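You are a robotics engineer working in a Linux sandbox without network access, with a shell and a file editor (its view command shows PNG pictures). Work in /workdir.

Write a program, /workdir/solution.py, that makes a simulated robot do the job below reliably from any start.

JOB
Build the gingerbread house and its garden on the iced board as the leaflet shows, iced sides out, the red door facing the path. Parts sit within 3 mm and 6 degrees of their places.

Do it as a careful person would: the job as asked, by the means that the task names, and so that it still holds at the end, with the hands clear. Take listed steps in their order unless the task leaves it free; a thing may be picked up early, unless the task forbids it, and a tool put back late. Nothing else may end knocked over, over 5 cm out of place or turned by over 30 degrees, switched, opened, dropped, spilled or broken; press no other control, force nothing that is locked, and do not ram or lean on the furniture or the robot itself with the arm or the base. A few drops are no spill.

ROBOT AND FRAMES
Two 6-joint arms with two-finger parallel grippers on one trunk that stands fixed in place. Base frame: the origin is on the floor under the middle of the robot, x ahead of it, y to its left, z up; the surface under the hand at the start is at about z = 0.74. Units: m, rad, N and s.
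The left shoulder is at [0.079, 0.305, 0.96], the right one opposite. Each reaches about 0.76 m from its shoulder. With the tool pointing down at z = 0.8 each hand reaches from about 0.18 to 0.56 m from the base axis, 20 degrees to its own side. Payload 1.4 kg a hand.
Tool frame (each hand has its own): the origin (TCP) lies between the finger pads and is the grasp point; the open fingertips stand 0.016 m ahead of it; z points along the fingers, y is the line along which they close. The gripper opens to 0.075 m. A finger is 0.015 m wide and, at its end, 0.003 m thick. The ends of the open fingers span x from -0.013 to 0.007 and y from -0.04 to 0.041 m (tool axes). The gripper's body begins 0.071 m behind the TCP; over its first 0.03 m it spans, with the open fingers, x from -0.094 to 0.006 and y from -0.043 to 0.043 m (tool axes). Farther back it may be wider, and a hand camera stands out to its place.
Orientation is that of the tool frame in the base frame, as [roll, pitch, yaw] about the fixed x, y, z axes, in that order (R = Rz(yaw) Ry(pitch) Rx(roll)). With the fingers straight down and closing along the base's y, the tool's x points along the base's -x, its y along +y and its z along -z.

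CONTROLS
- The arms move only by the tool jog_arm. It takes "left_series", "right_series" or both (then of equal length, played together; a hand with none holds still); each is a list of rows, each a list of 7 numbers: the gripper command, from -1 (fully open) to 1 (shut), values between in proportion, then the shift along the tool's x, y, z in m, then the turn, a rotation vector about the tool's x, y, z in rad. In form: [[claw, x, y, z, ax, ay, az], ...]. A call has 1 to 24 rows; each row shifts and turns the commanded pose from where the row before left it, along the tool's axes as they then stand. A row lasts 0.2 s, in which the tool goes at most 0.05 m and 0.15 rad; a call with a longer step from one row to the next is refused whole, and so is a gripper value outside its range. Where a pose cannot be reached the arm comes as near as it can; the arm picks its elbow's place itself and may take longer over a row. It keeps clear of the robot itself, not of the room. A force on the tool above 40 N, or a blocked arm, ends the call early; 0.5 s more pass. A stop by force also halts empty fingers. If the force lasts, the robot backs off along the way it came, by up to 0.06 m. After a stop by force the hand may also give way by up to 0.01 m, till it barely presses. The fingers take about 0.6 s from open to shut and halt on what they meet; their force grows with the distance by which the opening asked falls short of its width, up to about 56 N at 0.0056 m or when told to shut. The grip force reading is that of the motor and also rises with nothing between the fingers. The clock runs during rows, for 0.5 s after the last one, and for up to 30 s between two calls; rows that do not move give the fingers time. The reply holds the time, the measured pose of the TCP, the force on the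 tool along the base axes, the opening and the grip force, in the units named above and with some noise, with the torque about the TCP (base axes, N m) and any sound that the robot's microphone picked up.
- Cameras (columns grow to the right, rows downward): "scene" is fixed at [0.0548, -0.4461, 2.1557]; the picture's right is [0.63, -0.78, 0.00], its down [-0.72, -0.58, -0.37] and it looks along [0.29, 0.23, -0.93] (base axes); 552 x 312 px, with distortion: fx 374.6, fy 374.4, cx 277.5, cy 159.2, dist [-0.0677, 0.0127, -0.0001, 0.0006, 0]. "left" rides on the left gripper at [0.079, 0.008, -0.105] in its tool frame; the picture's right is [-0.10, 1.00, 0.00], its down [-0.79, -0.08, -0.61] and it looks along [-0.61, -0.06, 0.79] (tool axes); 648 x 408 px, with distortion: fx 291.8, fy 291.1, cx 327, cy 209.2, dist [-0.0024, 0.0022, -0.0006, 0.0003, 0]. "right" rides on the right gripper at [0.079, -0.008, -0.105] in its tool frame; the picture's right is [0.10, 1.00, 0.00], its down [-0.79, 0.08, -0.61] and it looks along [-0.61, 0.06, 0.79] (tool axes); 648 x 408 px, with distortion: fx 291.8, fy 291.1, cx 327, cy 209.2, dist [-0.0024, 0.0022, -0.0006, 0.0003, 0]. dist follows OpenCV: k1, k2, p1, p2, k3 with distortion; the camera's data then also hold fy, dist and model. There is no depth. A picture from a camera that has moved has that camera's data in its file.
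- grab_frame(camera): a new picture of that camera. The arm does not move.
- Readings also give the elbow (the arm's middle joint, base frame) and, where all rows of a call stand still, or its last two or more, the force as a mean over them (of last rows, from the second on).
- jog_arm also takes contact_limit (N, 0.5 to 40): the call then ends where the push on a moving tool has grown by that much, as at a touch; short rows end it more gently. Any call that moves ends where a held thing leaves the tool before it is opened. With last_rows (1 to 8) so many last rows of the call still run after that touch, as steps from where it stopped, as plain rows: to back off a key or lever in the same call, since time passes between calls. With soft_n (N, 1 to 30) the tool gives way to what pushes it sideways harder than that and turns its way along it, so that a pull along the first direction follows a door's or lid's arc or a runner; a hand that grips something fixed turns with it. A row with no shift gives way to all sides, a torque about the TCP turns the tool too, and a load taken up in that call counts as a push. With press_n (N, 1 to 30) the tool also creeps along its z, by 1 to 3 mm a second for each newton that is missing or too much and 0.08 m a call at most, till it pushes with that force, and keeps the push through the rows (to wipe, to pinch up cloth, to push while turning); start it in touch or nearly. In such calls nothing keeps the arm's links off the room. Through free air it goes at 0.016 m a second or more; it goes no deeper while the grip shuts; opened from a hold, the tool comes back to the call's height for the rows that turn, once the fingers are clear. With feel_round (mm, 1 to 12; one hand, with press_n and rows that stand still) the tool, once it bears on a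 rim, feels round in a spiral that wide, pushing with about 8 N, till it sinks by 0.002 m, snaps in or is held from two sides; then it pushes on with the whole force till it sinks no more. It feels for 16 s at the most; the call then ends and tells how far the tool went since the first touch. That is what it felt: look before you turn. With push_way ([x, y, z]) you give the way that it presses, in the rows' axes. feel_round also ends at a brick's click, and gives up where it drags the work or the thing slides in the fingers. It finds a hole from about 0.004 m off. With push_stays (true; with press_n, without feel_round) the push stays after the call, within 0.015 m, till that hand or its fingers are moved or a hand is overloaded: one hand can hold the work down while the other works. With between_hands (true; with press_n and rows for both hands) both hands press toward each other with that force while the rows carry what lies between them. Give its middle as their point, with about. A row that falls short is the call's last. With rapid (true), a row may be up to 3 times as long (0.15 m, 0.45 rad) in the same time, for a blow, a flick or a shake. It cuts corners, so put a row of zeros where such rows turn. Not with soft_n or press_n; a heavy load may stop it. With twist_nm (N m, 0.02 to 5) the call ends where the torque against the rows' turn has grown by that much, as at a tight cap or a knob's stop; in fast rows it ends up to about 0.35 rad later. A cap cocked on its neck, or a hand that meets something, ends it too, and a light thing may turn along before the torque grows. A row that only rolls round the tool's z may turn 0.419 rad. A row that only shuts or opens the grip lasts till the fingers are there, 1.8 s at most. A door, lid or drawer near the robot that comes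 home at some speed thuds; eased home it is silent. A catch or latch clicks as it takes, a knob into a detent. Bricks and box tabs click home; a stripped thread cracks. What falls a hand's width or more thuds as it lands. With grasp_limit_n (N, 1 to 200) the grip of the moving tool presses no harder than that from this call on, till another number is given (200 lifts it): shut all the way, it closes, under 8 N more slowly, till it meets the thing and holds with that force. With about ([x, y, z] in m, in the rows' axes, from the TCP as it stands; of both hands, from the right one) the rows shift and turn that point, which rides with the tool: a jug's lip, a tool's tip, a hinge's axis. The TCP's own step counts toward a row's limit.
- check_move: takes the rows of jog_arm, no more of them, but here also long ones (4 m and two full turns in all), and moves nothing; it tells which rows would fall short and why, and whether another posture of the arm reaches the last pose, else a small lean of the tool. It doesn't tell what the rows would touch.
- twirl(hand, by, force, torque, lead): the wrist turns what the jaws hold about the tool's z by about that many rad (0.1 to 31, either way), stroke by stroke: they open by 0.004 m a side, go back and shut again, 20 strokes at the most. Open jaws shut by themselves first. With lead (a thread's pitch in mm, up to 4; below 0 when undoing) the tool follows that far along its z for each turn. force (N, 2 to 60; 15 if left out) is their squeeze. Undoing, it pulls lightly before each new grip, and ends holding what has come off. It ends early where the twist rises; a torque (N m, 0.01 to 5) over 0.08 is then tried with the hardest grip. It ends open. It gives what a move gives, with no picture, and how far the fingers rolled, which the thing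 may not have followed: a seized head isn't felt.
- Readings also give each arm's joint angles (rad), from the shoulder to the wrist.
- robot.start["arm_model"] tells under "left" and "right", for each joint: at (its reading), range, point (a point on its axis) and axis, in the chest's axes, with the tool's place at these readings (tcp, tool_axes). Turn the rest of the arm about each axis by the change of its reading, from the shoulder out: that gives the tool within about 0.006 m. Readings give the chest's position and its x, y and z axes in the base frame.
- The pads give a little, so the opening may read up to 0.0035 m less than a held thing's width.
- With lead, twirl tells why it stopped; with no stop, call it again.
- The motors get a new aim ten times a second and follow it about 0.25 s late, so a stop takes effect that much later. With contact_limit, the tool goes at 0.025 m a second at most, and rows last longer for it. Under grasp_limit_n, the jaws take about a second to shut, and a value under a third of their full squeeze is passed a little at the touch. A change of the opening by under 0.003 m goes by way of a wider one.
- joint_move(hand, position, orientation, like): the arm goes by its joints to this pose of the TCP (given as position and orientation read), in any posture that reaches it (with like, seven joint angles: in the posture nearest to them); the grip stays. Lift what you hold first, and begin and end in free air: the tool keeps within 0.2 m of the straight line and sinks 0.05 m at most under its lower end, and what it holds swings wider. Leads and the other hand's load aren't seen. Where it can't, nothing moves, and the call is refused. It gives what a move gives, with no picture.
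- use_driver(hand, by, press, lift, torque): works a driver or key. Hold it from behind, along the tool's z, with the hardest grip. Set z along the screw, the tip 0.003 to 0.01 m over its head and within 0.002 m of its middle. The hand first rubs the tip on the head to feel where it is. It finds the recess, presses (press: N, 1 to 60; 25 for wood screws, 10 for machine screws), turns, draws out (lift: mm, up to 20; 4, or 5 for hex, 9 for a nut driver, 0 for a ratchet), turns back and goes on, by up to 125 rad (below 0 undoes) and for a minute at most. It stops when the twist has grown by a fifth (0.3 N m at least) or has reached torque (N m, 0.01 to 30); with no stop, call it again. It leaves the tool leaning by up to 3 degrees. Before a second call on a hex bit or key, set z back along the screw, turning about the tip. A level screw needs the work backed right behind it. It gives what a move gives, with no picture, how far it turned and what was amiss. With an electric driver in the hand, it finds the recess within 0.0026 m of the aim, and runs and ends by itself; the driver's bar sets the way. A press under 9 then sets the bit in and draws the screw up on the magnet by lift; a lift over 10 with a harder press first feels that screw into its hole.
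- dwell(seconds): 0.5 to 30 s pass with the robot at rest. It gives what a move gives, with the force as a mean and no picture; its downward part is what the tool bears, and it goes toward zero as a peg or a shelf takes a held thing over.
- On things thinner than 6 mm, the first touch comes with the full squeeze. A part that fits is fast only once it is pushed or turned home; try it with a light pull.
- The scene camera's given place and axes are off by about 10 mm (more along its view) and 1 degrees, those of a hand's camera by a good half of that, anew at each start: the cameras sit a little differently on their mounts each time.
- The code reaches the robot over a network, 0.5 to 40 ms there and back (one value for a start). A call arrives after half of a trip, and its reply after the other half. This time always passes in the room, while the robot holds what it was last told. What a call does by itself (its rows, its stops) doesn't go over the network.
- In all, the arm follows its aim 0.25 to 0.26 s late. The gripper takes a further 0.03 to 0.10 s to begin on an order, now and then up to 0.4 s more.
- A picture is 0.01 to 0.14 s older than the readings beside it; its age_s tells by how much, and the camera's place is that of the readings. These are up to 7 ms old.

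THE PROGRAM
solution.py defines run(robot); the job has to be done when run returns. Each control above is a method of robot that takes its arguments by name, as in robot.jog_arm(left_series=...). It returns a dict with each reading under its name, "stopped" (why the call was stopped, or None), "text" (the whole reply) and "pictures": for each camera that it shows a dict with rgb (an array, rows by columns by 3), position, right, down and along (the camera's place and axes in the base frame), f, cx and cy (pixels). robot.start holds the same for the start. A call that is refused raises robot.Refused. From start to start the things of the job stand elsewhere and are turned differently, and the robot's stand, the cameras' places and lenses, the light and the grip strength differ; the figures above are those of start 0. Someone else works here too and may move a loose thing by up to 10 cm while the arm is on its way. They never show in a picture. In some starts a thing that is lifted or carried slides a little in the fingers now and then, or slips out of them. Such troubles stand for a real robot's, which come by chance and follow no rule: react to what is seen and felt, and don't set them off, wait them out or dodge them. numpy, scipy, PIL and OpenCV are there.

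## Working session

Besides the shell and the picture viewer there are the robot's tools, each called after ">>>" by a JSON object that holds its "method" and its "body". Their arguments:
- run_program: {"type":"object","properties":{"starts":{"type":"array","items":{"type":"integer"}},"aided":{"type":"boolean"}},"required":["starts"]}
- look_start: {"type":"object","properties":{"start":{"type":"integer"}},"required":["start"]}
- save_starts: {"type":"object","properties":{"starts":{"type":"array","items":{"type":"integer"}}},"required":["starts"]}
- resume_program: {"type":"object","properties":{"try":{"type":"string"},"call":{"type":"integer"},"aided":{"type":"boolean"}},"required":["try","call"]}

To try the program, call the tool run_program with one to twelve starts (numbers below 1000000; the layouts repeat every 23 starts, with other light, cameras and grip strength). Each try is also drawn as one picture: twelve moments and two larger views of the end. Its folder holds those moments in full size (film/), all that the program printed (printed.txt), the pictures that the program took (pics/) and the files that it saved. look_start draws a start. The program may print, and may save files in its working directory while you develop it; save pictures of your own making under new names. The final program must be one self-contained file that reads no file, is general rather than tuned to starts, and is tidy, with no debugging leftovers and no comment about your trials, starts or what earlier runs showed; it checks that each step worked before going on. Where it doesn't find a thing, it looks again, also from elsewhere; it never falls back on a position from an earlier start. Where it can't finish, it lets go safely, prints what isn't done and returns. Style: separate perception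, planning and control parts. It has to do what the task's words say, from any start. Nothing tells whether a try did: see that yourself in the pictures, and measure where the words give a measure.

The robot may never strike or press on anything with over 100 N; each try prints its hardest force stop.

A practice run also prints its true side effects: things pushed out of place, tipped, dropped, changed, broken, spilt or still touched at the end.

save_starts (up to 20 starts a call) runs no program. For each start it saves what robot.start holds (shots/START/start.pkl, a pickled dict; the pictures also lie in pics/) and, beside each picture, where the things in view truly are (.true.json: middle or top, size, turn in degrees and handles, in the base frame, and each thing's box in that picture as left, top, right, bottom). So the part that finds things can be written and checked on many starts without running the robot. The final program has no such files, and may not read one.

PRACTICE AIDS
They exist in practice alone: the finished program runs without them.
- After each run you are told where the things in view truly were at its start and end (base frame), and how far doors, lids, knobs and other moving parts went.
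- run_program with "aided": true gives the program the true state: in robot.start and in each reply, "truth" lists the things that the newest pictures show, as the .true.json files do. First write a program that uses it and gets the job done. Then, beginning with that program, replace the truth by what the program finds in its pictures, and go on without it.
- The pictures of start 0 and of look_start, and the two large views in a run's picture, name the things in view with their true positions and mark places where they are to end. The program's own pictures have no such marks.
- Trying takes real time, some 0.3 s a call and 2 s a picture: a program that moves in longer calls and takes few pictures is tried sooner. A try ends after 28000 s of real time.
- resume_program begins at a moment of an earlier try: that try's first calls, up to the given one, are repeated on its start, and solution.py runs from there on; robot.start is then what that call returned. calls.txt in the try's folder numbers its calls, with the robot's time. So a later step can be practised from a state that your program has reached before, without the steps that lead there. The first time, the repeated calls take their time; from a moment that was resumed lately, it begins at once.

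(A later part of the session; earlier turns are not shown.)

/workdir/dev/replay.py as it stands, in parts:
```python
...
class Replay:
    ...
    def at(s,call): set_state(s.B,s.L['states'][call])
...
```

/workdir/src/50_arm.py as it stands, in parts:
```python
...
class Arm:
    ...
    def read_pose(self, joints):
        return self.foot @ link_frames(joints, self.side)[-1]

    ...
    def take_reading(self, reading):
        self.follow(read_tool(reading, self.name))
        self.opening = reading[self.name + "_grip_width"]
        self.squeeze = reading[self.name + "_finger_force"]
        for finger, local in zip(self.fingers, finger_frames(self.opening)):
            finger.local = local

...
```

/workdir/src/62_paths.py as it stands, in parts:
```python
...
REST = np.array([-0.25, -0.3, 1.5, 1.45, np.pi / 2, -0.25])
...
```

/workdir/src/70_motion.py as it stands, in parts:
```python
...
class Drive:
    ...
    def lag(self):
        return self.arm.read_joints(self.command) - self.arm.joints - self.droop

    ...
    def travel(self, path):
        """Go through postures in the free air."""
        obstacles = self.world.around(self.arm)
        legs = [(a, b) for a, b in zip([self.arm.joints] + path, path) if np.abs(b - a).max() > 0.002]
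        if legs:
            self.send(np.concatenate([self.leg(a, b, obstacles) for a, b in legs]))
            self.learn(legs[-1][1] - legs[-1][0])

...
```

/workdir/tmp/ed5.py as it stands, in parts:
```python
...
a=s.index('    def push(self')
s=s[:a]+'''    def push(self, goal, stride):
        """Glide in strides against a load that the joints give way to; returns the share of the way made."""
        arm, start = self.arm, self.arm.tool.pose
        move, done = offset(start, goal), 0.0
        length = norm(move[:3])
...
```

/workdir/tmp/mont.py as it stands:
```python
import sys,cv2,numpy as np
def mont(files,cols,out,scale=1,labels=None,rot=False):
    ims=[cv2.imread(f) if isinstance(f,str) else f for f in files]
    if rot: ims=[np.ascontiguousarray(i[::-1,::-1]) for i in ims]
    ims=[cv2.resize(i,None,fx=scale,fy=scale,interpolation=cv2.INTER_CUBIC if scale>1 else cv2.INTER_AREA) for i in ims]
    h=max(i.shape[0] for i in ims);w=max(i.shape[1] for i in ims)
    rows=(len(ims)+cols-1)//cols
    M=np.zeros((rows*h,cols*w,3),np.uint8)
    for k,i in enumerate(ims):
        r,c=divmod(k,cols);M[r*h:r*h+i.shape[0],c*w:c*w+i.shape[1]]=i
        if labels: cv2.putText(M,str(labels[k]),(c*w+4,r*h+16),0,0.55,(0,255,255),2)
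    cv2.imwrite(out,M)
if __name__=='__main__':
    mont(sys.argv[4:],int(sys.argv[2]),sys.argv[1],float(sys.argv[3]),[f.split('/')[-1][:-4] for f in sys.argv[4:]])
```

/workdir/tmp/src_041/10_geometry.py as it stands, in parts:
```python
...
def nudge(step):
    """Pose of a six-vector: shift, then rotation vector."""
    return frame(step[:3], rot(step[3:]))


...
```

```bash
cd /workdir && for n in 30 24; do echo "=== $n"; awk '/right tree/{f=1} f' runs/049_start$n/notes.txt | cut -c1-420 | head -40; done; cat dev/calls.py dev/pic.py dev/truth.py
```

```text
=== 30
== call 1252 t=1918 real=2165 right tree
 > take 2.0 l(w7 -22,21 z+5+0-9 y+0+10+0 c1.4)
 > insert 0.2 
 s1282(0.5 -1.3 18.3) p1283(0.1 -4.4 9.6)F5 p1285(1.1 -2.0 5.5)F4   TRACK FAILED    fit395 N 1286l 1287r: fence 102/0.17, board 1723/0.81, door gable 230/0.84, window gable 14/0.64, roof 25/0.92, roof 1265/0.90, wall 70/0.59, wall 276/0.89, tall tree 320/0.80, small tree 150/0.97, cane 198/0.74, cane 136/0.93, stick 112/0.84 | left hand 0.7/2, fence 2.6/25
 s1287(1.2 -1.7 6.5) p1289(1.2 0.2 4.3)F4 p1291(0.4 0.1 -1.1)F1   TRACK FAILED    fit399 N 1292l 1293r: fence 25/0.00, board 1847/0.75, door gable 221/0.89, window gable 15/0.60, roof 21/0.86, roof 1252/0.91, wall 67/0.55, wall 289/0.89, tall tree 320/0.77, small tree 147/0.97, cane 174/0.72, cane 124/0.94, stick 104/0.73 | 
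 s1293(-0.1 0.6 -0.3) placed1297(-0.3 0.3 0.5)
== call 1297 t=1983 real=2222 left fence
 > take 2.3 r(w7 -5,21 z-3+0-10 y+0-10+0 c1.6)
 > insert 0.4 
 s1322(-1.3 6.1 25.3) p1323(0.2 5.5 12.2)F4 p1325(-0.3 3.4 10.9)F3 s1327(-1.6 4.2 12.1) p1329(-0.5 2.3 11.2)F4 p1331(-0.5 3.0 11.2)F3 s1333(-2.1 3.5 12.2) p1335(-0.5 2.2 11.6)F3 p1337(0.1 2.0 11.1)F4 s1339(-1.2 2.9 12.2) p1341(-0.6 2.7 11.5)F4 p1343(0.3 2.3 11.2)F3 s1345(-0.9 3.1 12.2) p1347(1.0 2.7 11.8)F4 p1349(-0.6 4.8 12.5)F3 s1351(-1.8 5.0 12.3) p1353(1.3 3.1 11.6)F3 p1355(-0.8 4.8 12.2)F4 s1357(-1.8 5.5 12.3) p
 > insert 1.4 
 s1384(4.1 -1.6 20.5) p1385(3.8 0.1 12.1)F1 p1387(1.6 0.1 11.7)F1 s1389(0.4 0.6 11.5) p1391(2.1 -0.6 10.2)F1 p1393(1.2 -0.3 12.0)F1 s1395(-0.2 -0.1 11.7) p1397(0.4 0.2 10.8)F2 p1399(0.9 -1.2 9.5)F1 s1401(-0.6 -0.5 10.2) p1403(1.0 0.1 11.8)F2 p1405(1.6 -0.5 11.8)F1 s1407(-0.3 -0.1 11.9) p1409(1.1 -1.4 11.6)F1 p1411(-0.0 0.6 12.1)F3 s1413(-1.2 1.5 11.9) p1415(2.2 -1.1 11.7)F1 p1417(1.2 -0.7 10.8)F2 s1419(-0.0 0.1 10.9)
 > insert 2.9 
 s1445(6.1 -1.4 12.0) p1446(5.1 -1.2 2.7)F4 s1448(3.0 -0.1 3.6) p1449(4.0 -0.9 1.0)F4 s1451(2.7 0.1 2.0) p1453(6.5 -2.1 0.8)F7 s1455(6.8 0.1 1.9) p1457(8.1 -1.7 2.0)F9 s1459(8.2 -0.1 2.2) > insert 6.6 
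 > hand_over 13.7 l(w7 26,7 z-5+0+9 y+0+10+0 c0.3)
   TRACK FAILED    fit448 N 1467l: fence 98/0.41, left finger 142/0.94, left finger 135/0.93, right finger 39/0.46, right finger 91/0.77 | left hand 0.8/2, fence 2.8/22
Trying again: the fence cannot be made out in the fingers.
 > hand_over 15.0 l(w7 26,7 z-5+0+9 y+0-10+0 c0.3)
   TRACK FAILED    fit452 N 1470l: fence 29/0.17, left finger 140/0.91, left finger 135/1.00, right finger 59/0.15, right finger 80/0.65 | left hand 0.9/2, fence 0.7/7
Trying again: the fence cannot be made out in the fingers.
 > hand_over 19.9 l(w7 24,5 z-9+0+5 y+0+10+0 c0.5)
   TRACK FAILED    fit456 N 1475l: fence 32/0.16, left finger 144/0.96, left finger 66/0.91, right finger 92/0.57, right finger 31/0.03 | left hand 0.9/1, right hand 1.1/1
Trying again: the fence cannot be made out in the fingers.
 > hand_over 20.8 l(w7 19,2 z+5+0+9 y+0-10+0 c0.2)
   TRACK FAILED    fit460 N 1480l: fence 32/0.31, left finger 135/0.91, left finger 135/1.00, right finger 152/0.59, right finger 91/0.80 | left hand 0.7/2, fence 2.1/8
Trying again: the fence cannot be made out in the fingers.
 > hand_over 33.0 l(w7 23,4 z-10+0+3 y+0-10+0 c0.2)
   TRACK FAILED    fit464 N 1485l: fence 56/0.41, left finger 142/0.94, left finger 127/0.95, right finger 27/0.48, right finger 93/0.58 | left hand 0.8/1, fence 2.6/20
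Trying again: the fence cannot be made out in the fingers.
 > hand_over 27.7 l(w7 23,7 z-3+0+10 y+0-10+0 c1.5)
   TRACK FAILED    fit468 N 1488l: fence 40/0.38, left finger 142/0.85, left finger 135/0.95, right finger 59/0.29, right finger 126/0.33 | left hand 1.0/2, fence 1.7/9
Trying again: the fence cannot be made out in the fingers.
 > hand_over VIA 12.8 l(w7 30,9 z-9+0+5 y+0-10+0 c2.3)
   TRACK FAILED    fit472 N 1492l: fence 30/0.23, left finger 142/0.89, left finger 127/1.00, right finger 67/0.22, right finger 97/0.35 | left hand 1.2/2, right hand 1.0/1, fence 1.1/12
== call 1494 t=2328 real=2597 end; pictures 458
MISSING ['right fence'] cpu 263
=== 24
== call 655 t=1077 real=1324 right tree
 > take 2.3 r(w7 22,21 z-5+0-9 y+0-10+0 c1.7)
 > insert 0.3 
 s682(-0.4 2.2 21.0) p683(1.3 -0.5 2.9)F1 s685(0.4 0.2 2.8) p686(-0.1 -0.9 0.3)F4 s688(0.1 0.6 0.4) placed692(0.2 0.5 0.6)
== call 692 t=1134 real=1377 left fence
 > take 1.8 r(w7 25,21 z-3+0-10 y+0+10+0 c1.2)
 > insert 0.5 
 s718(-2.3 0.8 18.0) p719(-1.2 -0.3 5.6)F2 p720(-1.7 -0.3 1.5)F4   SLID fit175 [   1    0    4   21 -173    8]
 s722(-2.9 1.8 8.7 ~3.2) p724(-2.2 -2.0 10.3)F5 s726(-3.7 -1.3 12.7 ~1.1) > insert 4.0 
 s734(-0.8 3.0 19.1) p735(-0.0 -1.2 9.8)F5 p737(-0.7 2.5 8.5)F4   TRACK FAILED    fit186 N 738r 739l: fence 72/0.11, board 1360/0.75, door gable 613/0.85, window gable 14/0.79, roof 72/0.96, roof 366/0.85, wall 17/0.65, wall 190/0.62, tall tree 262/0.99, small tree 255/0.68, fence 420/0.89, cane 110/0.85, cane 432/0.70, stick 13/0.46 | fence 3.3/35
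 s739(-1.4 2.5 8.8) > insert 8.1 
 > hand_over 10.1 l(w7 -24,5 z+9+0+5 y+0+10+0 c0.1)
 > hand_over 5.6 r(w7 25,21 z-3+0-10 y+0-10+0 c1.2)
   TRACK FAILED    fit198 N 773r 774l: fence 58/0.38, right finger 41/0.88, right finger 120/0.68, left finger 53/0.51, left finger 41/0.71 | left hand 1.6/2, right hand 1.6/2, fence 1.4/30
Trying again: the right hand does not see the fence.
 > hand_over 5.8 r(w7 25,21 z-3+0-10 y+0+10+0 c1.4)
 > insert 0.3 
 s804(-0.7 1.2 19.0) p805(0.0 -0.7 6.0)F3 p806(1.5 -0.4 -0.3)F4   SLID fit204 [   2    0    3   -3 -209    2]
 s808(-1.5 0.4 7.1 ~3.7) p810(1.1 -1.3 4.7)F4 p811(1.0 -0.7 1.4)F4   SLID fit209 [   2    0    2   -4 -209   -2]
 s813(-1.4 0.3 7.1 ~3.7) p815(-2.6 1.1 9.8)F5 p817(0.9 -0.6 1.3)F0 s819(0.7 0.2 2.5) > insert 3.5 
 s826(-2.7 -1.1 18.6) p827(-2.1 0.6 10.3)F3 p829(-0.2 1.0 10.6)F3 s831(-0.9 1.4 11.8) > insert 6.9 
 s838(-1.8 -0.4 18.3) p839(-2.1 0.5 11.1)F3 p841(0.2 0.0 7.5)F2 p842(0.3 -0.0 1.7)F5 s844(0.1 0.5 3.1 ~0.9) > hand_over 10.3 l(w7 -24,5 z+9+0+5 y+0+10+0 c0.1)
 > hand_over 5.8 r(w7 25,21 z-3+0-10 y+0+10+0 c1.4)
 > insert 0.4 
 s901(-0.8 0.5 18.6) p902(-1.1 1.9 9.4)F4 p904(0.3 -0.6 4.2)F3 p905(0.9 -0.6 -1.0)F4   SLID fit229 [   2    0    3    1 -195    3]
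 s907(-1.0 0.5 6.6 ~3.5) p909(-1.1 -0.5 1.6)F4   SLID fit234 [   2    0    2    4 -240   -2]
 s911(-5.2 0.3 8.4 ~4.3) > insert 7.0 
 s919(-0.5 0.4 20.1) p920(0.4 -0.6 7.9)F3 p921(1.0 -1.1 2.0)F4   TRACK FAILED    fit244 N 922r 923l: fence 22/0.14, board 1078/0.83, door gable 760/0.87, roof 75/0.81, roof 256/0.82, wall 227/0.61, small tree 244/0.72, fence 255/0.95, cane 124/0.83, cane 497/0.79, stick 16/0.06 | right hand 1.1/2
 s923(2.3 -0.2 1.1)   REVIEW    fit245 N 926r 927l: board 872/0.91, door gable 934/0.84, roof 123/0.85, roof 311/0.87, wall 160/0.57, small tree 185/0.91, fence 253/0.95, fence 335/0.94, cane 126/0.82, cane 337/0.80, stick 50/0.22 | fence 1.0/14
 placed927(1.1 0.2 0.6)
 > 927 inspect  
   misses back gable(-0.5 -0.2 -0.3) front gable(-0.4 0.1 -0.1) left wall(0.9 -0.1 -0.6) right wall(-2.1 1.6 0.1) left roof(-1.2 1.6 -0.1) right roof(0.9 0.6 -0.2) ridge(-0.3 0.1 -0.5) left cane(-1.0 0.2 -0.7) right cane(1.2 0.5 -0.7) left tree(0.1 0.4 -0.2) right tree(-0.5 0.5 -0.0) left fence(-0.1 0.5 0.5) right fence(0.8 0.1 0.6)
== call 936 t=1527 real=1849 right fence
 > 936 inspect  
   misses back gable(-0.4 -0.3 0.1) front gable(-0.3 0.1 -0.3) left wall(0.9 -0.1 -0.4) right wall(-1.7 1.6 0.0) left roof(-1.0 1.4 -0.2) right roof(1.0 0.7 -0.3) ridge(0.0 0.2 -0.6) left cane(-1.0 0.2 -0.8) right cane(1.3 0.6 -0.8) left tree(0.1 0.3 -0.2) right tree(-0.5 0.4 0.0) left fence(0.0 0.6 0.6) right fence(0.9 0.1 0.6)
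 > 942 shove panel rack [ 18.  54.  -0.  -0.  -0. -98.]
 > 963 locate panel rack 
 > 965 shove garden rack [-7. 26. -0.  0.  0. -9.]
 > 981 locate garden rack 
== call 985 t=1603 real=1913 end; pictures 298
"""calls.py RUN c0 c1 : per call, commanded and measured shift of the tool (mm), force, opening"""
import sys,pickle,zlib,glob,numpy as np
from scipy.spatial.transform import Rotation as Ro
L=pickle.loads(zlib.decompress(open(sorted(glob.glob('/workdir/runs/%s*'%sys.argv[1]))[0]+'/log.pkl','rb').read()))
c0,c1=int(sys.argv[2]),int(sys.argv[3]);prev=L['start'];cmd={};I=lambda v:' '.join('%d'%round(x) for x in v)
for h in('left','right'): cmd[h]=(np.array(prev[h+'_position']),Ro.from_euler('xyz',prev[h+'_orientation']))
for i,(n,kw,k) in enumerate(L['log']):
    c=i+1+L['call0']
    if n!='jog_arm':
        if c0<=c<=c1: print(c,'pic',kw['camera'][0],end='; ')
        continue
    h='left' if 'left_series' in kw else 'right';p,R=cmd[h]
    for r in kw[h+'_series']: p=p+R.apply(r[1:4]);R=R*Ro.from_rotvec(r[4:])
    m=np.array(k[h+'_position']);cmd[h]=(m,Ro.from_euler('xyz',k[h+'_orientation'])) if k['stopped'] else (p,R)
    if c0<=c<=c1: print(c,h[0],'n%d'%len(kw[h+'_series']),'at',I(m*1e3),'by',I((m-prev[h+'_position'])*1e3),'lag',I((p-m)*1e3),'F',I(k[h+'_force']),'w%.1f/%.1f'%(k[h+'_grip_width']*1e3,k[h+'_finger_force']))
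    prev=k
"""pic.py RUN cols scale call[:cam][:x0,y0,x1,y1] ... -> tmp/a.png ; calls are hook call numbers"""
import os
if os.path.exists("/workdir/tmp/a.png"): os.remove("/workdir/tmp/a.png")
import sys,glob,json,cv2,numpy as np,re
sys.path.insert(0,'/workdir/tmp')
from mont import mont
import pickle,zlib
def pics_of(run):
    d=sorted(glob.glob('/workdir/runs/%s*'%run))[0]
    L=pickle.loads(zlib.decompress(open(d+'/log.pkl','rb').read()))
    fs=[f for f in sorted(glob.glob(d+'/pics/*.png'),key=lambda f:int(f.split('/')[-1].split('_')[0])) if not f.split('/')[-1].startswith('000_')]
    calls=[(i+1+L['call0'],kw['camera']) for i,(n,kw,k) in enumerate(L['log']) if n=='grab_frame']
    fs=fs[len(fs)-len(calls):] if calls else []
    P={c:f for (c,cam),f in zip(calls,fs)}
    for (c,cam),f in zip(calls,fs): assert cam in f,(c,cam,f)
    return d,L,P
if __name__=='__main__':
    d,L,P=pics_of(sys.argv[1]);ims=[];lab=[]
    for a in sys.argv[4:]:
        p=a.split(':');f=P[int(p[0])];I=cv2.imread(f)
        if 'scene' not in f: I=np.ascontiguousarray(I[::-1,::-1])
        if len(p)>1: x0,y0,x1,y1=map(int,p[1].split(','));I=I[y0:y1,x0:x1]
        ims.append(I);lab.append(p[0]+f.split('_')[-1][0])
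    mont(ims,int(sys.argv[2]),'/workdir/tmp/a.png',float(sys.argv[3]),lab)
"""truth.py RUN name c0 c1 : truth of a thing over calls"""
import sys,pickle,zlib,glob,numpy as np
L=pickle.loads(zlib.decompress(open(sorted(glob.glob('/workdir/runs/%s*'%sys.argv[1]))[0]+'/log.pkl','rb').read()))
for c in range(int(sys.argv[3]),int(sys.argv[4])+1):
    n,kw,k=L['log'][c-1-L['call0']]
    T=[(np.round(np.array(t['centre'])*1e3,1).tolist(),t.get('yaw'),t.get('tilt')) for t in (k.get('truth') or []) if sys.argv[2] in t['name']]
    g=' '.join('%s %s w%.1f f%.1f'%(a[0],np.round(np.array(k[a+'_position'])*1e3).astype(int),k[a+'_grip_width']*1e3,k[a+'_finger_force']) for a in ('left','right') if a+'_position' in k and (a+'_series' in kw))
    print(c,n[:4],kw.get('camera',''),g,T,(k.get('stopped') or '')[:60])
```

```bash
cd /workdir && python3 dev/pic.py 049_start30 2 1 1321 1322 1326 1327 && python3 dev/calls.py 049_start30 1318 1345; cat dev/replay.py dev/fit.py
```

```text
1318 pic r; 1319 pic l; 1320 r n11 at 468 -5 810 by 0 1 -32 lag 38 56 -57 F 2 1 1 w7.0/4.5
1321 pic r; 1322 pic l; 1323 r n10 at 468 -5 797 by 0 0 -13 lag 38 56 -59 F 0 -1 4 w7.0/4.1
1324 r n4 at 466 -5 805 by -2 0 9 lag 39 60 -39 F 2 1 -1 w7.0/4.6
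1325 r n8 at 467 -4 796 by 0 1 -9 lag 37 55 -59 F 0 0 3 w7.0/4.2
1326 pic r; 1327 pic l; 1328 r n4 at 468 -2 808 by 2 2 11 lag 37 55 -43 F 2 2 0 w7.0/4.5
1329 r n9 at 466 -5 796 by -2 -2 -11 lag 38 55 -59 F -1 0 4 w7.0/4.4
1330 r n4 at 470 -1 807 by 3 4 11 lag 38 57 -40 F 2 1 0 w7.0/4.6
1331 r n10 at 466 -4 796 by -3 -3 -11 lag 38 54 -59 F 0 -1 3 w7.0/4.5
1332 pic r; 1333 pic l; 1334 r n4 at 467 -5 807 by 1 -1 11 lag 39 56 -42 F 2 0 0 w7.0/4.9
1335 r n9 at 467 -5 796 by -1 0 -11 lag 39 53 -60 F 1 0 3 w7.0/4.4
1336 r n4 at 469 -2 809 by 2 4 13 lag 41 58 -40 F 2 1 -1 w7.0/4.6
1337 r n11 at 466 -6 796 by -3 -4 -13 lag 38 54 -59 F 0 0 4 w7.0/4.8
1338 pic r; 1339 pic l; 1340 r n4 at 467 -4 806 by 0 1 11 lag 39 56 -42 F 0 1 0 w7.0/5.0
1341 r n9 at 467 -6 796 by 1 -2 -11 lag 38 55 -59 F 0 0 4 w7.0/4.2
1342 r n4 at 468 -3 806 by 0 3 11 lag 39 59 -45 F -1 -1 0 w7.0/4.2
1343 r n9 at 466 -5 796 by -2 -2 -11 lag 37 55 -59 F 0 0 3 w7.0/4.5
1344 pic r; 1345 pic l; """Offline: restore a run's fit and draw it.  exec(open('dev/replay.py').read()); R=Replay('025')"""
exec(open('/workdir/dev/lib.py').read())
sys.path.insert(0,'/workdir/dev')
import zlib
from pic import pics_of
_h=open('/workdir/dev/hooks.py').read()
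exec(_h[_h.index('def all_bodies'):_h.index('def mark')])
_PL=[]
class Replay:
    def __init__(s,run):
        s.dir,s.L,s.P=pics_of(run);st=copy.deepcopy(s.L['start'])
        for c,p in st['pictures'].items():
            f=s.dir+'/pics/000_%s.png'%c
            p['rgb']=cv2.imread(f)[:,:,::-1].copy() if _g.glob(f) else np.zeros(p['rgb'],np.uint8)
        class R: start=st
        s.B=Builder(R);s.W=s.B.world
    def reply(s,call): return s.L['log'][call-1-s.L['call0']][2]
    def view(s,call,cam=None):
        W=s.W
        if call==0:
            cam=cam or 'scene';p=s.B.start['pictures'][cam]
        else:
            name,kw,k=s.L['log'][call-1-s.L['call0']];cam=kw['camera']
            p=dict(k['pictures'][cam],rgb=cv2.imread(s.P[call])[:,:,::-1].copy())
        return View(p,{'scene':W.overhead,'left':W.arms[0].camera,'right':W.arms[1].camera}[cam],W.bodies())
    def at(s,call): set_state(s.B,s.L['states'][call])
    def before_fit(s,i):
        f=s.L['fits'][i];S=dict(f['state']);c=S['cov']
        if c.ndim==1:
            n=int((np.sqrt(8*len(c)+1)-1)/2);M=np.zeros((n,n));M[np.triu_indices(n)]=c;S['cov']=M+M.T-np.diag(M.diagonal())
        set_state(s.B,S);L=all_bodies(s.W)
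        return [s.view(*v) for v in f['views']],[L[k] for k in f['wanted']],f['stages']
    def fit(s,i):
        V,wanted,stages=s.before_fit(i);F=Fit(s.W.belief,V,wanted,stages);F.accept();return F
def crop(I,box,scale=1):
    x0,y0,x1,y1=[int(v*scale) for v in box];return I[y0:y1,x0:x1]
def photo(v):
    I=np.clip(v.photo,0,255).astype(np.uint8)[:,:,::-1];return np.ascontiguousarray(I[::-1,::-1] if v.size[0]>600 else I)
def outline(v,s=4,bodies=None):
    """photo enlarged, with the model's face borders"""
    w=v.but(lens=scaled_lens(v.lens,s/2),size=(v.size[0]*s//2,v.size[1]*s//2));D=Drawing(w,1);F=D.faces
    I=cv2.resize(np.clip(v.photo,0,255).astype(np.uint8)[:,:,::-1],None,fx=s,fy=s,interpolation=cv2.INTER_CUBIC)
    key=D.bodies[F]*100+D.paints[F]
    e=np.zeros(F.shape,bool);e[1:]|=key[1:]!=key[:-1];e[:,1:]|=key[:,1:]!=key[:,:-1]
    I[e]=(0.4*I[e]+0.6*np.array([255,255,0])).astype(np.uint8)
    return np.ascontiguousarray(I[::-1,::-1]) if v.size[0]>600 else I
"""fit.py RUN fitindex... : photo, model, overlay for each view"""
exec(open('/workdir/dev/replay.py').read())
R=Replay(sys.argv[1]);ims=[]
for i in sys.argv[2:]:
    F=R.fit(int(i))
    for e in F.edges:
        v=e.view.but(bodies=R.W.bodies());o=overlay(e,1)
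        ims+=[o,synth(v)]
mont(ims,2,'tmp/a.png')
```

View /workdir/tmp/a.png

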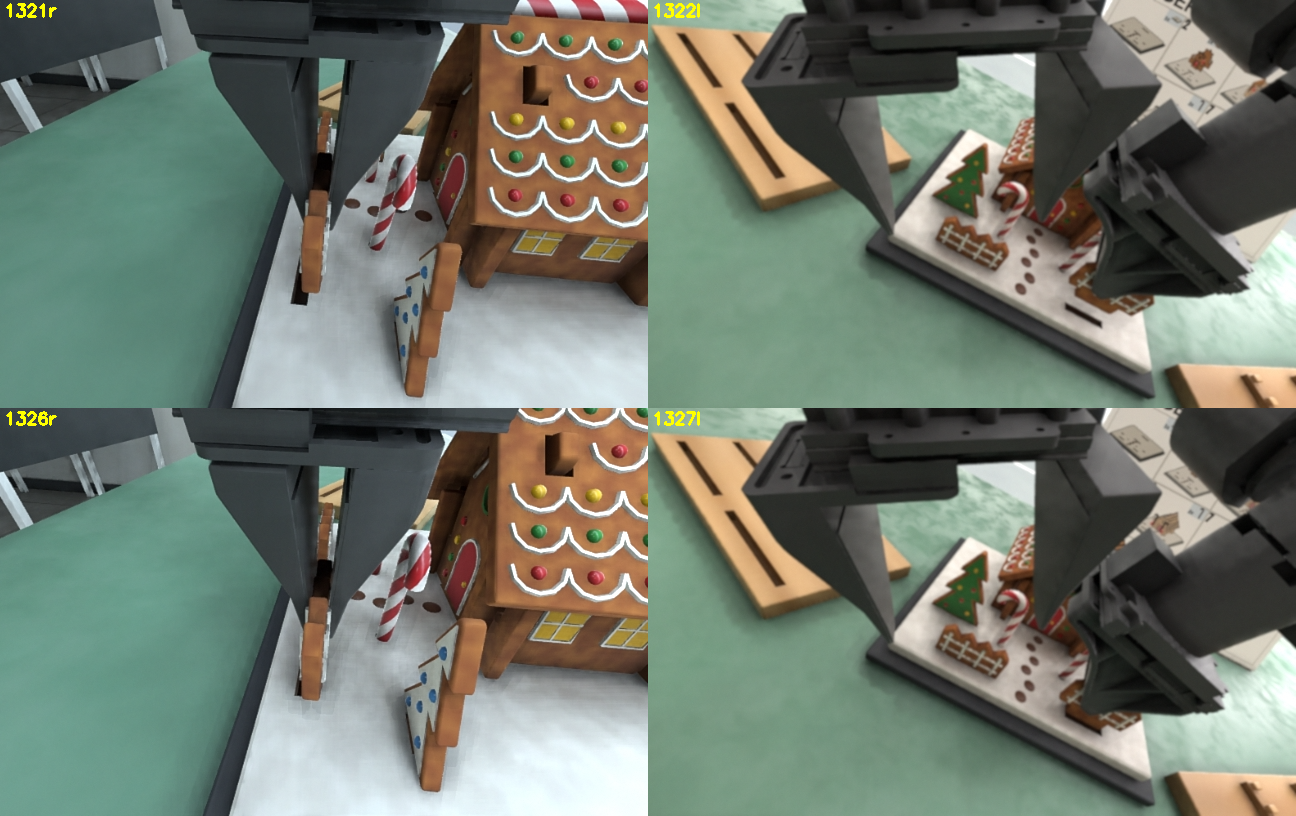

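```bash
cd /workdir && grep -n '!!\|Trying' runs/049_start30/notes.txt | cut -c1-260 | head -20; cat > tmp/u1.py <<'E'
exec(open('/workdir/dev/replay.py').read())
import sys
R=Replay(sys.argv[1])
for c in sorted(R.L['states'])[::int(sys.argv[2])]:
    R.at(c)
    print(c,*['%s droop %s lag %s'%(a.name[0],np.round(R.B.drives[a].droop*1e3).astype(int),np.round(R.B.drives[a].lag()*1e3).astype(int)) for a in R.W.arms[1:]])
E
python3 tmp/u1.py 049_start30 3
```

```text
43:Trying again: the right hand does not get round the stick.
113: s1070(-0.0 1.1 -0.5) s1072(-1.7 0.5 0.3)  !! call 1074 left hand out of reach, approached as far as the arm can: row 4 (row 4: joint 4 at its end (1 is at the shoulder); short by 0.008 m and 0.0 rad)
114:Trying again: the left arm cannot get there.
117:  !! call 1095 right hand out of reach, approached as far as the arm can: row 10 (row 10: the arm would meet the other arm; short by 0.006 m and 0.0 rad)
118:Trying again: the right arm cannot get there.
121:Trying again: the left hand does not see the cane.
147: s1322(-1.3 6.1 25.3) p1323(0.2 5.5 12.2)F4 p1325(-0.3 3.4 10.9)F3 s1327(-1.6 4.2 12.1) p1329(-0.5 2.3 11.2)F4 p1331(-0.5 3.0 11.2)F3 s1333(-2.1 3.5 12.2) p1335(-0.5 2.2 11.6)F3 p1337(0.1 2.0 11.1)F4 s1339(-1.2 2.9 12.2) p1341(-0.6 2.7 11.5)F4 p1343(0.3 2.
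149: s1384(4.1 -1.6 20.5) p1385(3.8 0.1 12.1)F1 p1387(1.6 0.1 11.7)F1 s1389(0.4 0.6 11.5) p1391(2.1 -0.6 10.2)F1 p1393(1.2 -0.3 12.0)F1 s1395(-0.2 -0.1 11.7) p1397(0.4 0.2 10.8)F2 p1399(0.9 -1.2 9.5)F1 s1401(-0.6 -0.5 10.2) p1403(1.0 0.1 11.8)F2 p1405(1.6 -0.5
154:Trying again: the fence cannot be made out in the fingers.
157:Trying again: the fence cannot be made out in the fingers.
160:Trying again: the fence cannot be made out in the fingers.
163:Trying again: the fence cannot be made out in the fingers.
166:Trying again: the fence cannot be made out in the fingers.
169:Trying again: the fence cannot be made out in the fingers.
2 r droop [ 0 -1 -1 -1  0  0] lag [  8  11 -11 -11  11  -6]
9 r droop [ 0  2 -2  0 -1  1] lag [ -3 -10  -5  10   3   7]
61 r droop [ 0  3 -6  2  1  2] lag [ -3 -10   4   8  -4  -4]
126 r droop [ 1 -2 -4  2  4  0] lag [-2  1  2 -1 -2  0]
184 r droop [ 2  1 -2  2  3  2] lag [ 0 -5  1 13 -2 12]
233 r droop [ 1  0 -1 -1  3  1] lag [  0   6   1 -12   7   4]
290 r droop [ 4 -1 -1 -4  5  3] lag [  1 -12  -2  17  -7  -4]
347 r droop [ 5 -4  1 -3  6  4] lag [ 0  0  2  0 -1  0]
396 r droop [  4   2 -14  12   5   7] lag [ -1 -20   3   7  -3  -3]
451 r droop [ 4 -4 -5  4  5  3] lag [-2 -5 13  3 -7 -5]
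497 r droop [ 4  1 -3 -1  5 -1] lag [ 9 -3  7 15 11  9]
546 r droop [ 3  0 -4  3  7 -2] lag [ 5 -4 14  1  7  8]
591 r droop [ 4  0 -4  4  8 -2] lag [ -8 -12  18   2 -13  -4]
629 r droop [ 5 -2 -2  3  7 -1] lag [ -7 -24   1 -12   0   4]
682 r droop [ 5  1 -1 -2 10  0] lag [ -7 -24  11  10  -4  -7]
724 r droop [ 6 -3 -1 -1 13 -2] lag [-4  2  0 -3 -5 -1]
778 r droop [ 6 -4  0 -1 10  0] lag [-1  1  0 -3 -6 -3]
827 r droop [ 5 -2 -2  2 10 -4] lag [-3  2  1 -5 -5 -2]
873 r droop [ 6 -3  1 -2 13  0] lag [-3  1 -2  3 -5 -6]
909 r droop [ 7  1  0 -3 13 -1] lag [14 -2  8 13 16 18]
938 r droop [ 5 -4  4 -6 14  0] lag [ -4 -14  22 -19  10   5]
989 r droop [ 4 -2  1 -5 13  1] lag [ -8 -20   8  17 -10   3]
1028 r droop [ 6 -4  3 -6 13  2] lag [ 0  2 -1  0 -3 -4]
1093 r droop [  3 -12  12  -4   8   8] lag [ -1 -18 -10  14  -3  -5]
1128 r droop [-3 -9 11 -1  8  2] lag [-19  25 -20  40  23 -34]
1189 r droop [-4 -1 13 10  7 -6] lag [ 12   3 -19  19  28  17]
1252 r droop [-9 -2 23 -3 10 -4] lag [ -9 -25   7  -2 -11 -13]
1313 r droop [-8 -2 18 -4 12 -3] lag [ -2 -12 -16  22   8   3]
1461 r droop [-8 -5 21 -7  9 -3] lag [ 18 -37 -16   7 -10  18]
1470 r droop [ -2 -11  19 -12   6   2] lag [  3 -22  -9  -3 -21   9]
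1485 r droop [  5 -13  13 -13   8   5] lag [  7   5 -14  11 -16  16]
1494 r droop [  2 -17  13 -13   0   8] lag [-13 -14  -9  25  -5 -13]
```

```bash
cd /workdir && cat src/50_arm.py && ls dev && cat dev/build.py
```

```text
# ============================================================================
# The arms: kinematics, and where they truly are for what they read
# ============================================================================

SIDES = {"left": 1, "right": -1}
JOINT_LOW = np.array([-2.58, -1.535, 0.035, -1.535, 0.035, -2.059])
JOINT_HIGH = np.array([3.019, 2.059, 3.054, 1.535, 3.106, 2.059])
UPPER_ARM, FOREARM, FOREARM_BEND = 0.264, np.hypot(0.245, 0.06), np.arctan2(0.06, 0.245)
FULL_OPENING = 0.075
PALM, FINGERS = palm_shape(), [finger_shape(1), finger_shape(-1)]
LINKS = link_shapes()
WAKE = wake_shape()


def link_frames(joints, side):
    """Frames of upper arm, forearm, wrist and tool, from the arm's foot."""
    q = np.moveaxis(np.asarray(joints, float), -1, 0)
    upper = turns(2, -side * q[0]) @ shift(x=0.02) @ turns(1, q[1])
    fore = upper @ shift(z=UPPER_ARM) @ turns(1, q[2] - np.pi / 2)
    wrist = fore @ shift(0.245, 0, 0.06) @ turns(1, q[3])
    tool = (wrist @ shift(x=0.074) @ turns(2, side * (q[4] - np.pi / 2)) @ turns(0, -side * q[5])
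            @ (shift(0.1663, 0, -0.044) @ turn(y=np.pi / 2)))
    return upper, fore, wrist, tool


def joint_angles(tools, side):
    """Inverse of link_frames; beyond reach the elbow comes out straight."""
    x, z = tools[..., :3, 0], tools[..., :3, 2]
    wrist = tools[..., :3, 3] - 0.1663 * z - 0.044 * x
    swing = np.arctan2(wrist[..., 1], wrist[..., 0])
    cos, sin = np.cos(swing), np.sin(swing)
    x, z = ((cos * v[..., 0] + sin * v[..., 1], cos * v[..., 1] - sin * v[..., 0], v[..., 2])
            for v in (x, z))
    pitch, yaw = np.arctan2(-z[2], z[0]), np.arcsin(np.clip(z[1], -1, 1))
    cos, sin = np.cos(pitch), np.sin(pitch)
    out = np.hypot(wrist[..., 0], wrist[..., 1]) - 0.02 - 0.074 * cos
    up = wrist[..., 2] + 0.074 * sin
    bend = np.arccos(np.clip((out ** 2 + up ** 2 - UPPER_ARM ** 2 - FOREARM ** 2)
                             / (2 * UPPER_ARM * FOREARM), -1, 1))
    shoulder = np.arctan2(out, up) - np.arctan2(FOREARM * np.sin(bend),
                                                UPPER_ARM + FOREARM * np.cos(bend))
    elbow = bend + FOREARM_BEND
    roll = np.arctan2(x[1] * np.cos(yaw) - (cos * x[0] - sin * x[2]) * np.sin(yaw),
                      -sin * x[0] - cos * x[2])
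    return np.stack([-side * swing, shoulder, elbow, pitch - shoulder - elbow + np.pi / 2,
                     np.pi / 2 + side * yaw, -side * roll], axis=-1)


def margin(joints):
    """How far the joints are from their limits and from singular postures, in rad."""
    limits = np.minimum(joints - JOINT_LOW, JOINT_HIGH - joints).min(axis=-1)
    straight = 0.7 * (joints[..., 2] - FOREARM_BEND - 0.25)
    return np.minimum(np.minimum(limits, straight), 1.3 - np.abs(joints[..., 4] - np.pi / 2))


def finger_frames(opening):
    return [shifts(np.multiply.outer(0.5 * opening, (0, side, 0))) for side in (1, -1)]


def finger_boxes(tools, opening):
    return Boxes.join([finger.boxes.at(tools @ local) for finger, local in zip(FINGERS, finger_frames(opening))])


def hand_boxes(tools, opening):
    return Boxes.join([PALM.boxes.at(tools), finger_boxes(tools, opening)])


def read_tool(reading, name):
    rotation = Rotation.from_euler("xyz", reading[name + "_orientation"]).as_matrix()
    return frame(reading[name + "_position"], rotation)


def read_camera(picture):
    axes = np.array([picture["right"], picture["down"], picture["along"]], float).T
    return frame(picture["position"], orthonormal(axes))


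class Flaws:
    """An arm's errors: the place of its foot, its joints' zeros and their backlash."""

    SIGMA = np.r_[[0.006] * 3, [0.02] * 3, 0.01, 0.025, 0.03, 0.04, 0.04, 0.04, [0.002] * 6]

    def __init__(self):
        self.values = np.r_[np.zeros(12), 0.002, np.zeros(5)]

    def move(self, step):
        self.values = self.values + step


class Arm:
    """One arm's readings, and the estimate of its true tool and camera."""

    BACKLASH = 0.003

    def __init__(self, name, start, belief):
        self.name, self.side, self.belief = name, SIDES[name], belief
        self.foot = shift(0.06, 0.3 * self.side, 0.96)
        read = read_tool(start, name)
        self.mount = inverse(read) @ read_camera(start["pictures"][name])
        self.joints = self.read_joints(read)
        self.slack_side = np.zeros(6)
        self.flaws = Flaws()
        self.tool = Body(name + " hand", PALM, local=read)
        self.camera = Body(name + " camera", parent=self.tool, local=self.mount)
        self.fingers = [Body(name + " finger", shape, self.tool) for shape in FINGERS]
        self.links = [Body(name + " link", shape) for shape in LINKS]
        self.sight = View(start["pictures"][name], self.camera, [])
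        self.held = None
        belief.doubt(self.flaws, Flaws.SIGMA)
        belief.doubt(self.camera, (0.003, 0.003, 0.005, 0.007, 0.007, 0.007))
        belief.doubt(self.tool, np.zeros(6))
        self.follow(read, memory=0.0)
        self.take_reading(start)

    def read_joints(self, read):
        return joint_angles(inverse(self.foot) @ read, self.side)

    def read_pose(self, joints):
        return self.foot @ link_frames(joints, self.side)[-1]

    def frames(self, joints, flaws=None):
        """True frames of the links at these joint readings."""
        flaws = self.flaws.values if flaws is None else flaws
        foot = self.foot @ nudge(flaws[:6])
        true = joints + flaws[6:12] - flaws[12:] * self.slack_side
        return [foot @ link for link in link_frames(true, self.side)]

    def solve(self, tools):
        """Joint readings at which the tool is truly at these poses."""
        flaws = self.flaws.values
        true = joint_angles(inverse(self.foot @ nudge(flaws[:6])) @ tools, self.side)
        beyond = true[..., 2:3] <= FOREARM_BEND
        return np.where(beyond, true, true - flaws[6:12] + flaws[12:] * self.slack_side)

    def sensitivity(self):
        """The modelled tool pose, and how it changes with each flaw."""
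        pose = self.frames(self.joints)[-1]
        others = [self.frames(self.joints, self.flaws.values + 1e-5 * e)[-1] for e in np.eye(18)]
        return pose, np.array([offset(pose, other) for other in others]).T / 1e-5

    def follow(self, read, memory=None):
        """Carry the estimate of the true tool over to a new reading."""
        joints = self.read_joints(read)
        change = joints - self.joints
        if memory is None:
            if np.abs(change).max() < 1e-5:
                return
            memory = np.exp(-np.abs(change).max() / 0.3)
        old_pose, old = self.sensitivity()
        self.joints = joints
        self.slack_side = np.clip(self.slack_side + change / self.BACKLASH, -1, 1)
        pose, new = self.sensitivity()
        self.tool.local = pose @ nudge(memory * offset(old_pose, self.tool.local))
        by_joint = new[:, 6:12] * np.minimum(0.5 * np.abs(change), 0.0012)
        noise = by_joint @ by_joint.T + np.diag(
            (1 - memory ** 2) * np.repeat((0.001, 0.003), 3) ** 2 + np.repeat((1e-4, 4e-4), 3) ** 2)
        self.belief.predict(self.tool, [self.flaws, self.tool],
                            np.c_[new - memory * old, memory * np.eye(6)], noise)

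    def take_reading(self, reading):
        self.follow(read_tool(reading, self.name))
        self.opening = reading[self.name + "_grip_width"]
        self.squeeze = reading[self.name + "_finger_force"]
        for finger, local in zip(self.fingers, finger_frames(self.opening)):
            finger.local = local

    def take_picture(self, picture):
        self.follow(read_camera(picture) @ inverse(self.mount))

    def bodies(self):
        for link, pose in zip(self.links, self.frames(self.joints)):
            link.local = pose
        return [self.tool] + self.fingers + self.links

    @contextlib.contextmanager
    def supposed(self, joints):
        """For a while, the arm counts as standing at these joint readings."""
        before = self.joints, self.tool.local
        self.joints, self.tool.local = joints, self.frames(joints)[-1]
        try:
            yield
        finally:
            self.joints, self.tool.local = before

    def link_boxes(self, joints):
        return Boxes.join([link.boxes.at(pose) for link, pose in zip(LINKS, self.frames(joints))])

    def boxes(self, joints=None, opening=None, load=True):
        """The room that the arm and its load take at these joint readings."""
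        joints = self.joints if joints is None else joints
        tools = self.frames(joints)[-1]
        parts = [self.link_boxes(joints), hand_boxes(tools, self.opening if opening is None else opening)]
        if load and self.held:
            parts.append(self.held.shape.boxes.at(tools @ self.held.local))
        return Boxes.join(parts)
D.json
base.py
bot.py
build.py
calls.py
eng.py
err.py
ex1.py
ex2.py
ex3.py
ex4.py
fit.py
grip.py
hooks.py
joints.py
kit0.py
kit1.py
layouts.py
lib.py
moves.py
path.py
pic.py
plot.py
replay.py
sub.py
truth.py
view.py
x1.py
x2.py
x3.py
x4.py
x5.py
x6.py
x7.py
"""build.py EXPERIMENT [TRY CALL] : writes solution.py with hooks; build.py final"""
import sys,glob,pickle,zlib,base64
s=''.join(open(f).read() for f in sorted(glob.glob('/workdir/src/*.py')))
if sys.argv[1]!='final':
    s+=open('/workdir/dev/hooks.py').read()+open('/workdir/dev/'+sys.argv[1]+'.py').read()
    if len(sys.argv)>2:
        L=pickle.loads(zlib.decompress(open('/workdir/runs/%s/log.pkl'%sys.argv[2],'rb').read()));c=int(sys.argv[3])
        st=L.get('start')
        if st is None:
            st=pickle.load(open('/workdir/shots/%s/start.pkl'%sys.argv[2].split('start')[1],'rb'))
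            for p in st['pictures'].values(): p['rgb']=p['rgb'].shape
        s+='\nCALL0=%d\nSTATE=%r\n'%(c,base64.b64encode(zlib.compress(pickle.dumps((st,L['states'][c])))).decode())
compile(s,'solution.py','exec');open('/workdir/solution.py','w').write(s);print(len(s.split('\n')),'lines')
```

```bash
cd /workdir && cat > dev/x8.py <<'E'

def main(B):
    W=B.world;arm=W.arms[1];d=B.drives[arm];rng=np.random.default_rng(1)
    d.learn=lambda c:None
    def stats(tag):
        L=[]
        for base in ((-0.25,-0.1,1.5,1.3,1.57,-0.25),(0.2,0.0,1.3,0.9,1.2,0.9),(-0.5,-0.2,1.6,0.6,2.0,-1.0)):
            base=np.array(base);l=[]
            for s in (1,-1):
                d.travel([base+0.08*s,base]);l.append(d.lag())
            L.append(np.mean(l,axis=0))
        print('!!',tag,*[np.round(x*1e3).astype(int) for x in L])
    def sync():
        p=d.command if 0 else arm.read_pose(arm.joints);q0=arm.joints;t0=SPY.t
        q=SPY.log[-1][2]['right_joint angles']
        try:
            r=SPY.joint_move(hand='right',position=p[:3,3].tolist(),orientation=Rotation.from_matrix(p[:3,:3]).as_euler('xyz').tolist(),like=q)
        except SPY.Refused as e:
            print('!! refused',e);return
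        arm.take_reading(r);d.command=p
        print('!! sync dt %.1f'%(SPY.t-t0),np.round((arm.joints-q0)*1e3,1),r['stopped'],r['text'][:200].replace('\n','|'))
    stats('start')
    sync();stats('synced')
    d.command=d.command@nudge(np.array([0.008,0.005,0,0,0.02,0]));stats('spoilt')
    sync();stats('synced')
    d.travel([REST])
    try: d.travel([REST+np.array([0,0,0,0.25,0,0])])
    except Stuck as e: print('!!',e)
    d.travel([REST]);stats('after limit')
    sync();stats('synced')
VERBOSE=0
E
python3 dev/build.py x8
```

```text
3080 lines
```

>>> {"method": "run_program", "body": {"starts": [30,24]}}

```text
start 30: the program ran to its end; ended at 133 s after 48 calls; force stops 0; side effects: none; picture: runs/050_start30/film.png
truly, at the start (base frame, m): gingerbread door gable middle [0.632, 0.411, 0.806], turned -116.0 degrees; gingerbread window gable middle [0.57, 0.283, 0.806], turned -116.0 degrees; gingerbread side wall middle [0.535, 0.458, 0.775], turned -116.0 degrees; gingerbread side wall middle [0.473, 0.331, 0.775], turned -116.0 degrees; gingerbread roof panel middle [0.584, 0.435, 0.79], turned -116.0 degrees; gingerbread roof panel middle [0.522, 0.307, 0.79], turned -116.0 degrees; peppermint stick middle [0.498, -0.231, 0.771], turned 24.0 degrees; tall gingerbread tree middle [0.421, -0.179, 0.791], turned -66.0 degrees; small gingerbread tree middle [0.451, -0.247, 0.781], turned -66.0 degrees; gingerbread fence middle [0.371, -0.199, 0.769], turned -66.0 degrees; gingerbread fence middle [0.402, -0.271, 0.769], turned -66.0 degrees; candy cane middle [0.428, -0.33, 0.784], turned -66.0 degrees; candy cane middle [0.481, -0.318, 0.784], turned -66.0 degrees; garden piece rack middle [0.45, -0.252, 0.755], turned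 -66.0 degrees; wall panel rack middle [0.553, 0.371, 0.749], turned -116.0 degrees
truly, at the end (base frame, m): gingerbread door gable middle [0.632, 0.411, 0.806], turned -116.0 degrees; gingerbread window gable middle [0.57, 0.283, 0.806], turned -116.0 degrees; gingerbread side wall middle [0.535, 0.458, 0.775], turned -116.0 degrees; gingerbread side wall middle [0.473, 0.331, 0.775], turned -116.0 degrees; gingerbread roof panel middle [0.584, 0.435, 0.79], turned -116.0 degrees; gingerbread roof panel middle [0.522, 0.307, 0.79], turned -116.0 degrees; peppermint stick middle [0.498, -0.231, 0.771], turned 24.0 degrees; tall gingerbread tree middle [0.421, -0.179, 0.791], turned -66.0 degrees; small gingerbread tree middle [0.451, -0.247, 0.781], turned -66.0 degrees; gingerbread fence middle [0.371, -0.199, 0.769], turned -66.0 degrees; gingerbread fence middle [0.402, -0.271, 0.769], turned -66.0 degrees; candy cane middle [0.428, -0.33, 0.784], turned -66.0 degrees; candy cane middle [0.481, -0.318, 0.784], turned -66.0 degrees; wall panel rack middle [0.553, 0.371, 0.749], turned -116.0 degrees
!! start [ 3 -3  2 -2  4  5] [ 2  0 -6  3  3  0] [ 1  0  1 -1  2  4]
!! sync dt 0.7 [-1.4 -0.  -0.4 -1.3  1.6 -0.5] None time: 24.2|left_position: [0.2611, 0.4647, 0.9625]|left_orientation: [-3.14, 0.0, -3.137]|left_for
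!! synced [-4  0 -2 -1 -5 -2] [ 4 -2  1  1  5  1] [ 1 -3  2 -1 -2  1]
!! spoilt [ -3 -16  39 -19   6  13] [ -6 -15  45 -29   5  12] [ -9 -19  43 -13  10   3]
!! sync dt 0.7 [-0.6 -1.3  1.1  1.3 -1.3 -2. ] None time: 66.3|left_position: [0.261, 0.4647, 0.9625]|left_orientation: [-3.14, 0.0, -3.137]|left_forc
!! synced [-1 -5  6 -5  2  1] [-3 -3  3 -3 -6 -2] [-3  0 -4  3 -5  2]
!! after limit [ -4   0 -17  -4  -3  -4] [ -5  -2 -20   5  -2  -8] [ -7   3 -16  -6 -11   3]
!! sync dt 0.8 [-1.2 -0.4  0.4  0.2 -0.4 -2.2] None time: 112.6|left_position: [0.2609, 0.4647, 0.9625]|left_orientation: [-3.14, 0.0, -3.137]|left_fo
!! synced [-1 -4  1 -2  1  0] [ 0 -2  2 -1  1 -2] [ 0  1 -4 -2  0 -1]
== call 48 t=133 real=69 end; pictures 0
MISSING ['back gable', 'front gable', 'left wall', 'right wall', 'left roof', 'right roof', 'ridge', 'left cane', 'right cane', 'left tree', 'right tr

start 24: the program ran to its end; ended at 133 s after 48 calls; force stops 0; side effects: none; picture: runs/050_start24/film.png
truly, at the start (base frame, m): gingerbread door gable middle [0.607, 0.392, 0.806], turned -76.0 degrees; gingerbread window gable middle [0.642, 0.254, 0.806], turned -76.0 degrees; gingerbread side wall middle [0.502, 0.365, 0.775], turned -76.0 degrees; gingerbread side wall middle [0.537, 0.228, 0.775], turned -76.0 degrees; gingerbread roof panel middle [0.554, 0.379, 0.79], turned -76.0 degrees; gingerbread roof panel middle [0.59, 0.241, 0.79], turned -76.0 degrees; peppermint stick middle [0.582, -0.381, 0.771], turned 4.0 degrees; tall gingerbread tree middle [0.527, -0.306, 0.791], turned -86.0 degrees; small gingerbread tree middle [0.532, -0.38, 0.781], turned -86.0 degrees; gingerbread fence middle [0.473, -0.308, 0.769], turned -86.0 degrees; gingerbread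 fence middle [0.478, -0.385, 0.769], turned -86.0 degrees; candy cane middle [0.482, -0.45, 0.784], turned -86.0 degrees; candy cane middle [0.537, -0.457, 0.784], turned -86.0 degrees; iced house board middle [0.505, -0.05, 0.753], turned -90.0 degrees; garden piece rack middle [0.53, -0.384, 0.755], turned -86.0 degrees; wall panel rack middle [0.572, 0.31, 0.749], turned -76.0 degrees
truly, at the end (base frame, m): gingerbread door gable middle [0.607, 0.392, 0.806], turned -76.0 degrees; gingerbread window gable middle [0.642, 0.254, 0.806], turned -76.0 degrees; gingerbread side wall middle [0.502, 0.365, 0.775], turned -76.0 degrees; gingerbread side wall middle [0.537, 0.228, 0.775], turned -76.0 degrees; gingerbread roof panel middle [0.554, 0.379, 0.79], turned -76.0 degrees; gingerbread roof panel middle [0.59, 0.241, 0.79], turned -76.0 degrees; peppermint stick middle [0.582, -0.381, 0.771], turned 4.0 degrees; tall gingerbread tree middle [0.527, -0.306, 0.791], turned -86.0 degrees; small gingerbread tree middle [0.532, -0.38, 0.781], turned -86.0 degrees; gingerbread fence middle [0.473, -0.308, 0.769], turned -86.0 degrees; gingerbread fence middle [0.478, -0.385, 0.769], turned -86.0 degrees; candy cane middle [0.482, -0.45, 0.784], turned -86.0 degrees; candy cane middle [0.537, -0.457, 0.784], turned -86.0 degrees; wall panel rack middle [0.572, 0.31, 0.749], turned -76.0 degrees
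!! start [ 0 -2  4 -6  1  1] [ -1 -12   9  -1   0   0] [-8 -2 -3 -2 -9 -4]
!! sync dt 0.7 [ 1.7 -0.7  1.8 -2.1  3.4 -1.6] None time: 24.1|left_position: [0.285, 0.4272, 0.962]|left_orientation: [3.13, -0.024, -3.136]|left_for
!! synced [ 6 -7  0  1  4  6] [-4 -4  8 -9 -4  0] [ -6  -4   7 -13  -6  -3]
!! spoilt [ -6 -14  40 -15   6  10] [-11 -17  47 -27   2   9] [ -2 -19  37  -7  19   4]
!! sync dt 0.7 [-1.5 -0.1 -0.7  0.6 -1.4 -0.7] None time: 66.1|left_position: [0.285, 0.4272, 0.962]|left_orientation: [3.13, -0.024, -3.136]|left_for
!! synced [-3 -3 -4  5 -5 -1] [-3 -1 -1  0 -4  0] [-6 -1  0 -6 -8 -1]
!! after limit [  6  14 -25  -3   4   4] [  1   6 -16   2   4  -3] [  7  11 -23  -1   2   4]
!! sync dt 0.7 [-0.5 -1.7  2.4 -3.2 -1.5 -1.1] None time: 112.4|left_position: [0.285, 0.4272, 0.962]|left_orientation: [3.13, -0.024, -3.136]|left_fo
!! synced [ 0  2 -9  6  1  3] [ 2  1  1 -3  0  2] [ 4  2 -8  1  5  3]
== call 48 t=133 real=70 end; pictures 0
MISSING ['back gable', 'front gable', 'left wall', 'right wall', 'left roof', 'right roof', 'ridge', 'left cane', 'right cane', 'left tree', 'right tr
```

```bash
cd /workdir && python3 dev/fit.py 049_start30 448 464 && python3 dev/truth.py 049_start30 fence 1440 1470 | cut -c1-200 | awk 'NR%3==0'
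```

```text
1442 grab left  [([463.0, 108.0, 777.0], -90.0, 0), ([462.0, -8.0, 809.0], -90.0, 1)] 
1445 grab left  [([463.0, 108.0, 777.0], -90.0, 0), ([462.0, -13.0, 788.0], -90.0, 1)] 
1448 grab left  [([463.0, 108.0, 777.0], -90.0, 0), ([463.0, -9.0, 784.0], -90.0, 15)] 
1451 grab left  [([463.0, 108.0, 777.0], -90.0, 0), ([463.0, -9.0, 784.0], -90.0, 15)] 
1454 grab right  [([463.0, 108.0, 777.0], -90.0, 0), ([463.0, -13.0, 785.0], -91.0, 16)] 
1457 jog_  r [463 -14 782] w7.0 f5.0 [([463.0, 108.0, 777.0], -90.0, 0), ([463.0, -14.0, 785.0], -91.0, 17)] 
1460 jog_  r [462 -14 784] w7.0 f4.6 [([463.0, 108.0, 777.0], -90.0, 0), ([463.0, -15.0, 786.0], -90.0, 18)] 
1463 grab left  [([463.0, 108.0, 777.0], -90.0, 0), ([462.0, -14.0, 794.0], -90.0, 18)] 
1466 jog_  l [ 397   52 1029] w75.1 f0.1 [([463.0, 108.0, 777.0], -90.0, 0), ([398.0, -11.0, 984.0], -173.0, 94)] 
1469 jog_  l [ 324  -12 1006] w75.1 f0.2 [([463.0, 108.0, 777.0], -90.0, 0), ([349.0, -110.0, 963.0], -173.0, 88)] 
```

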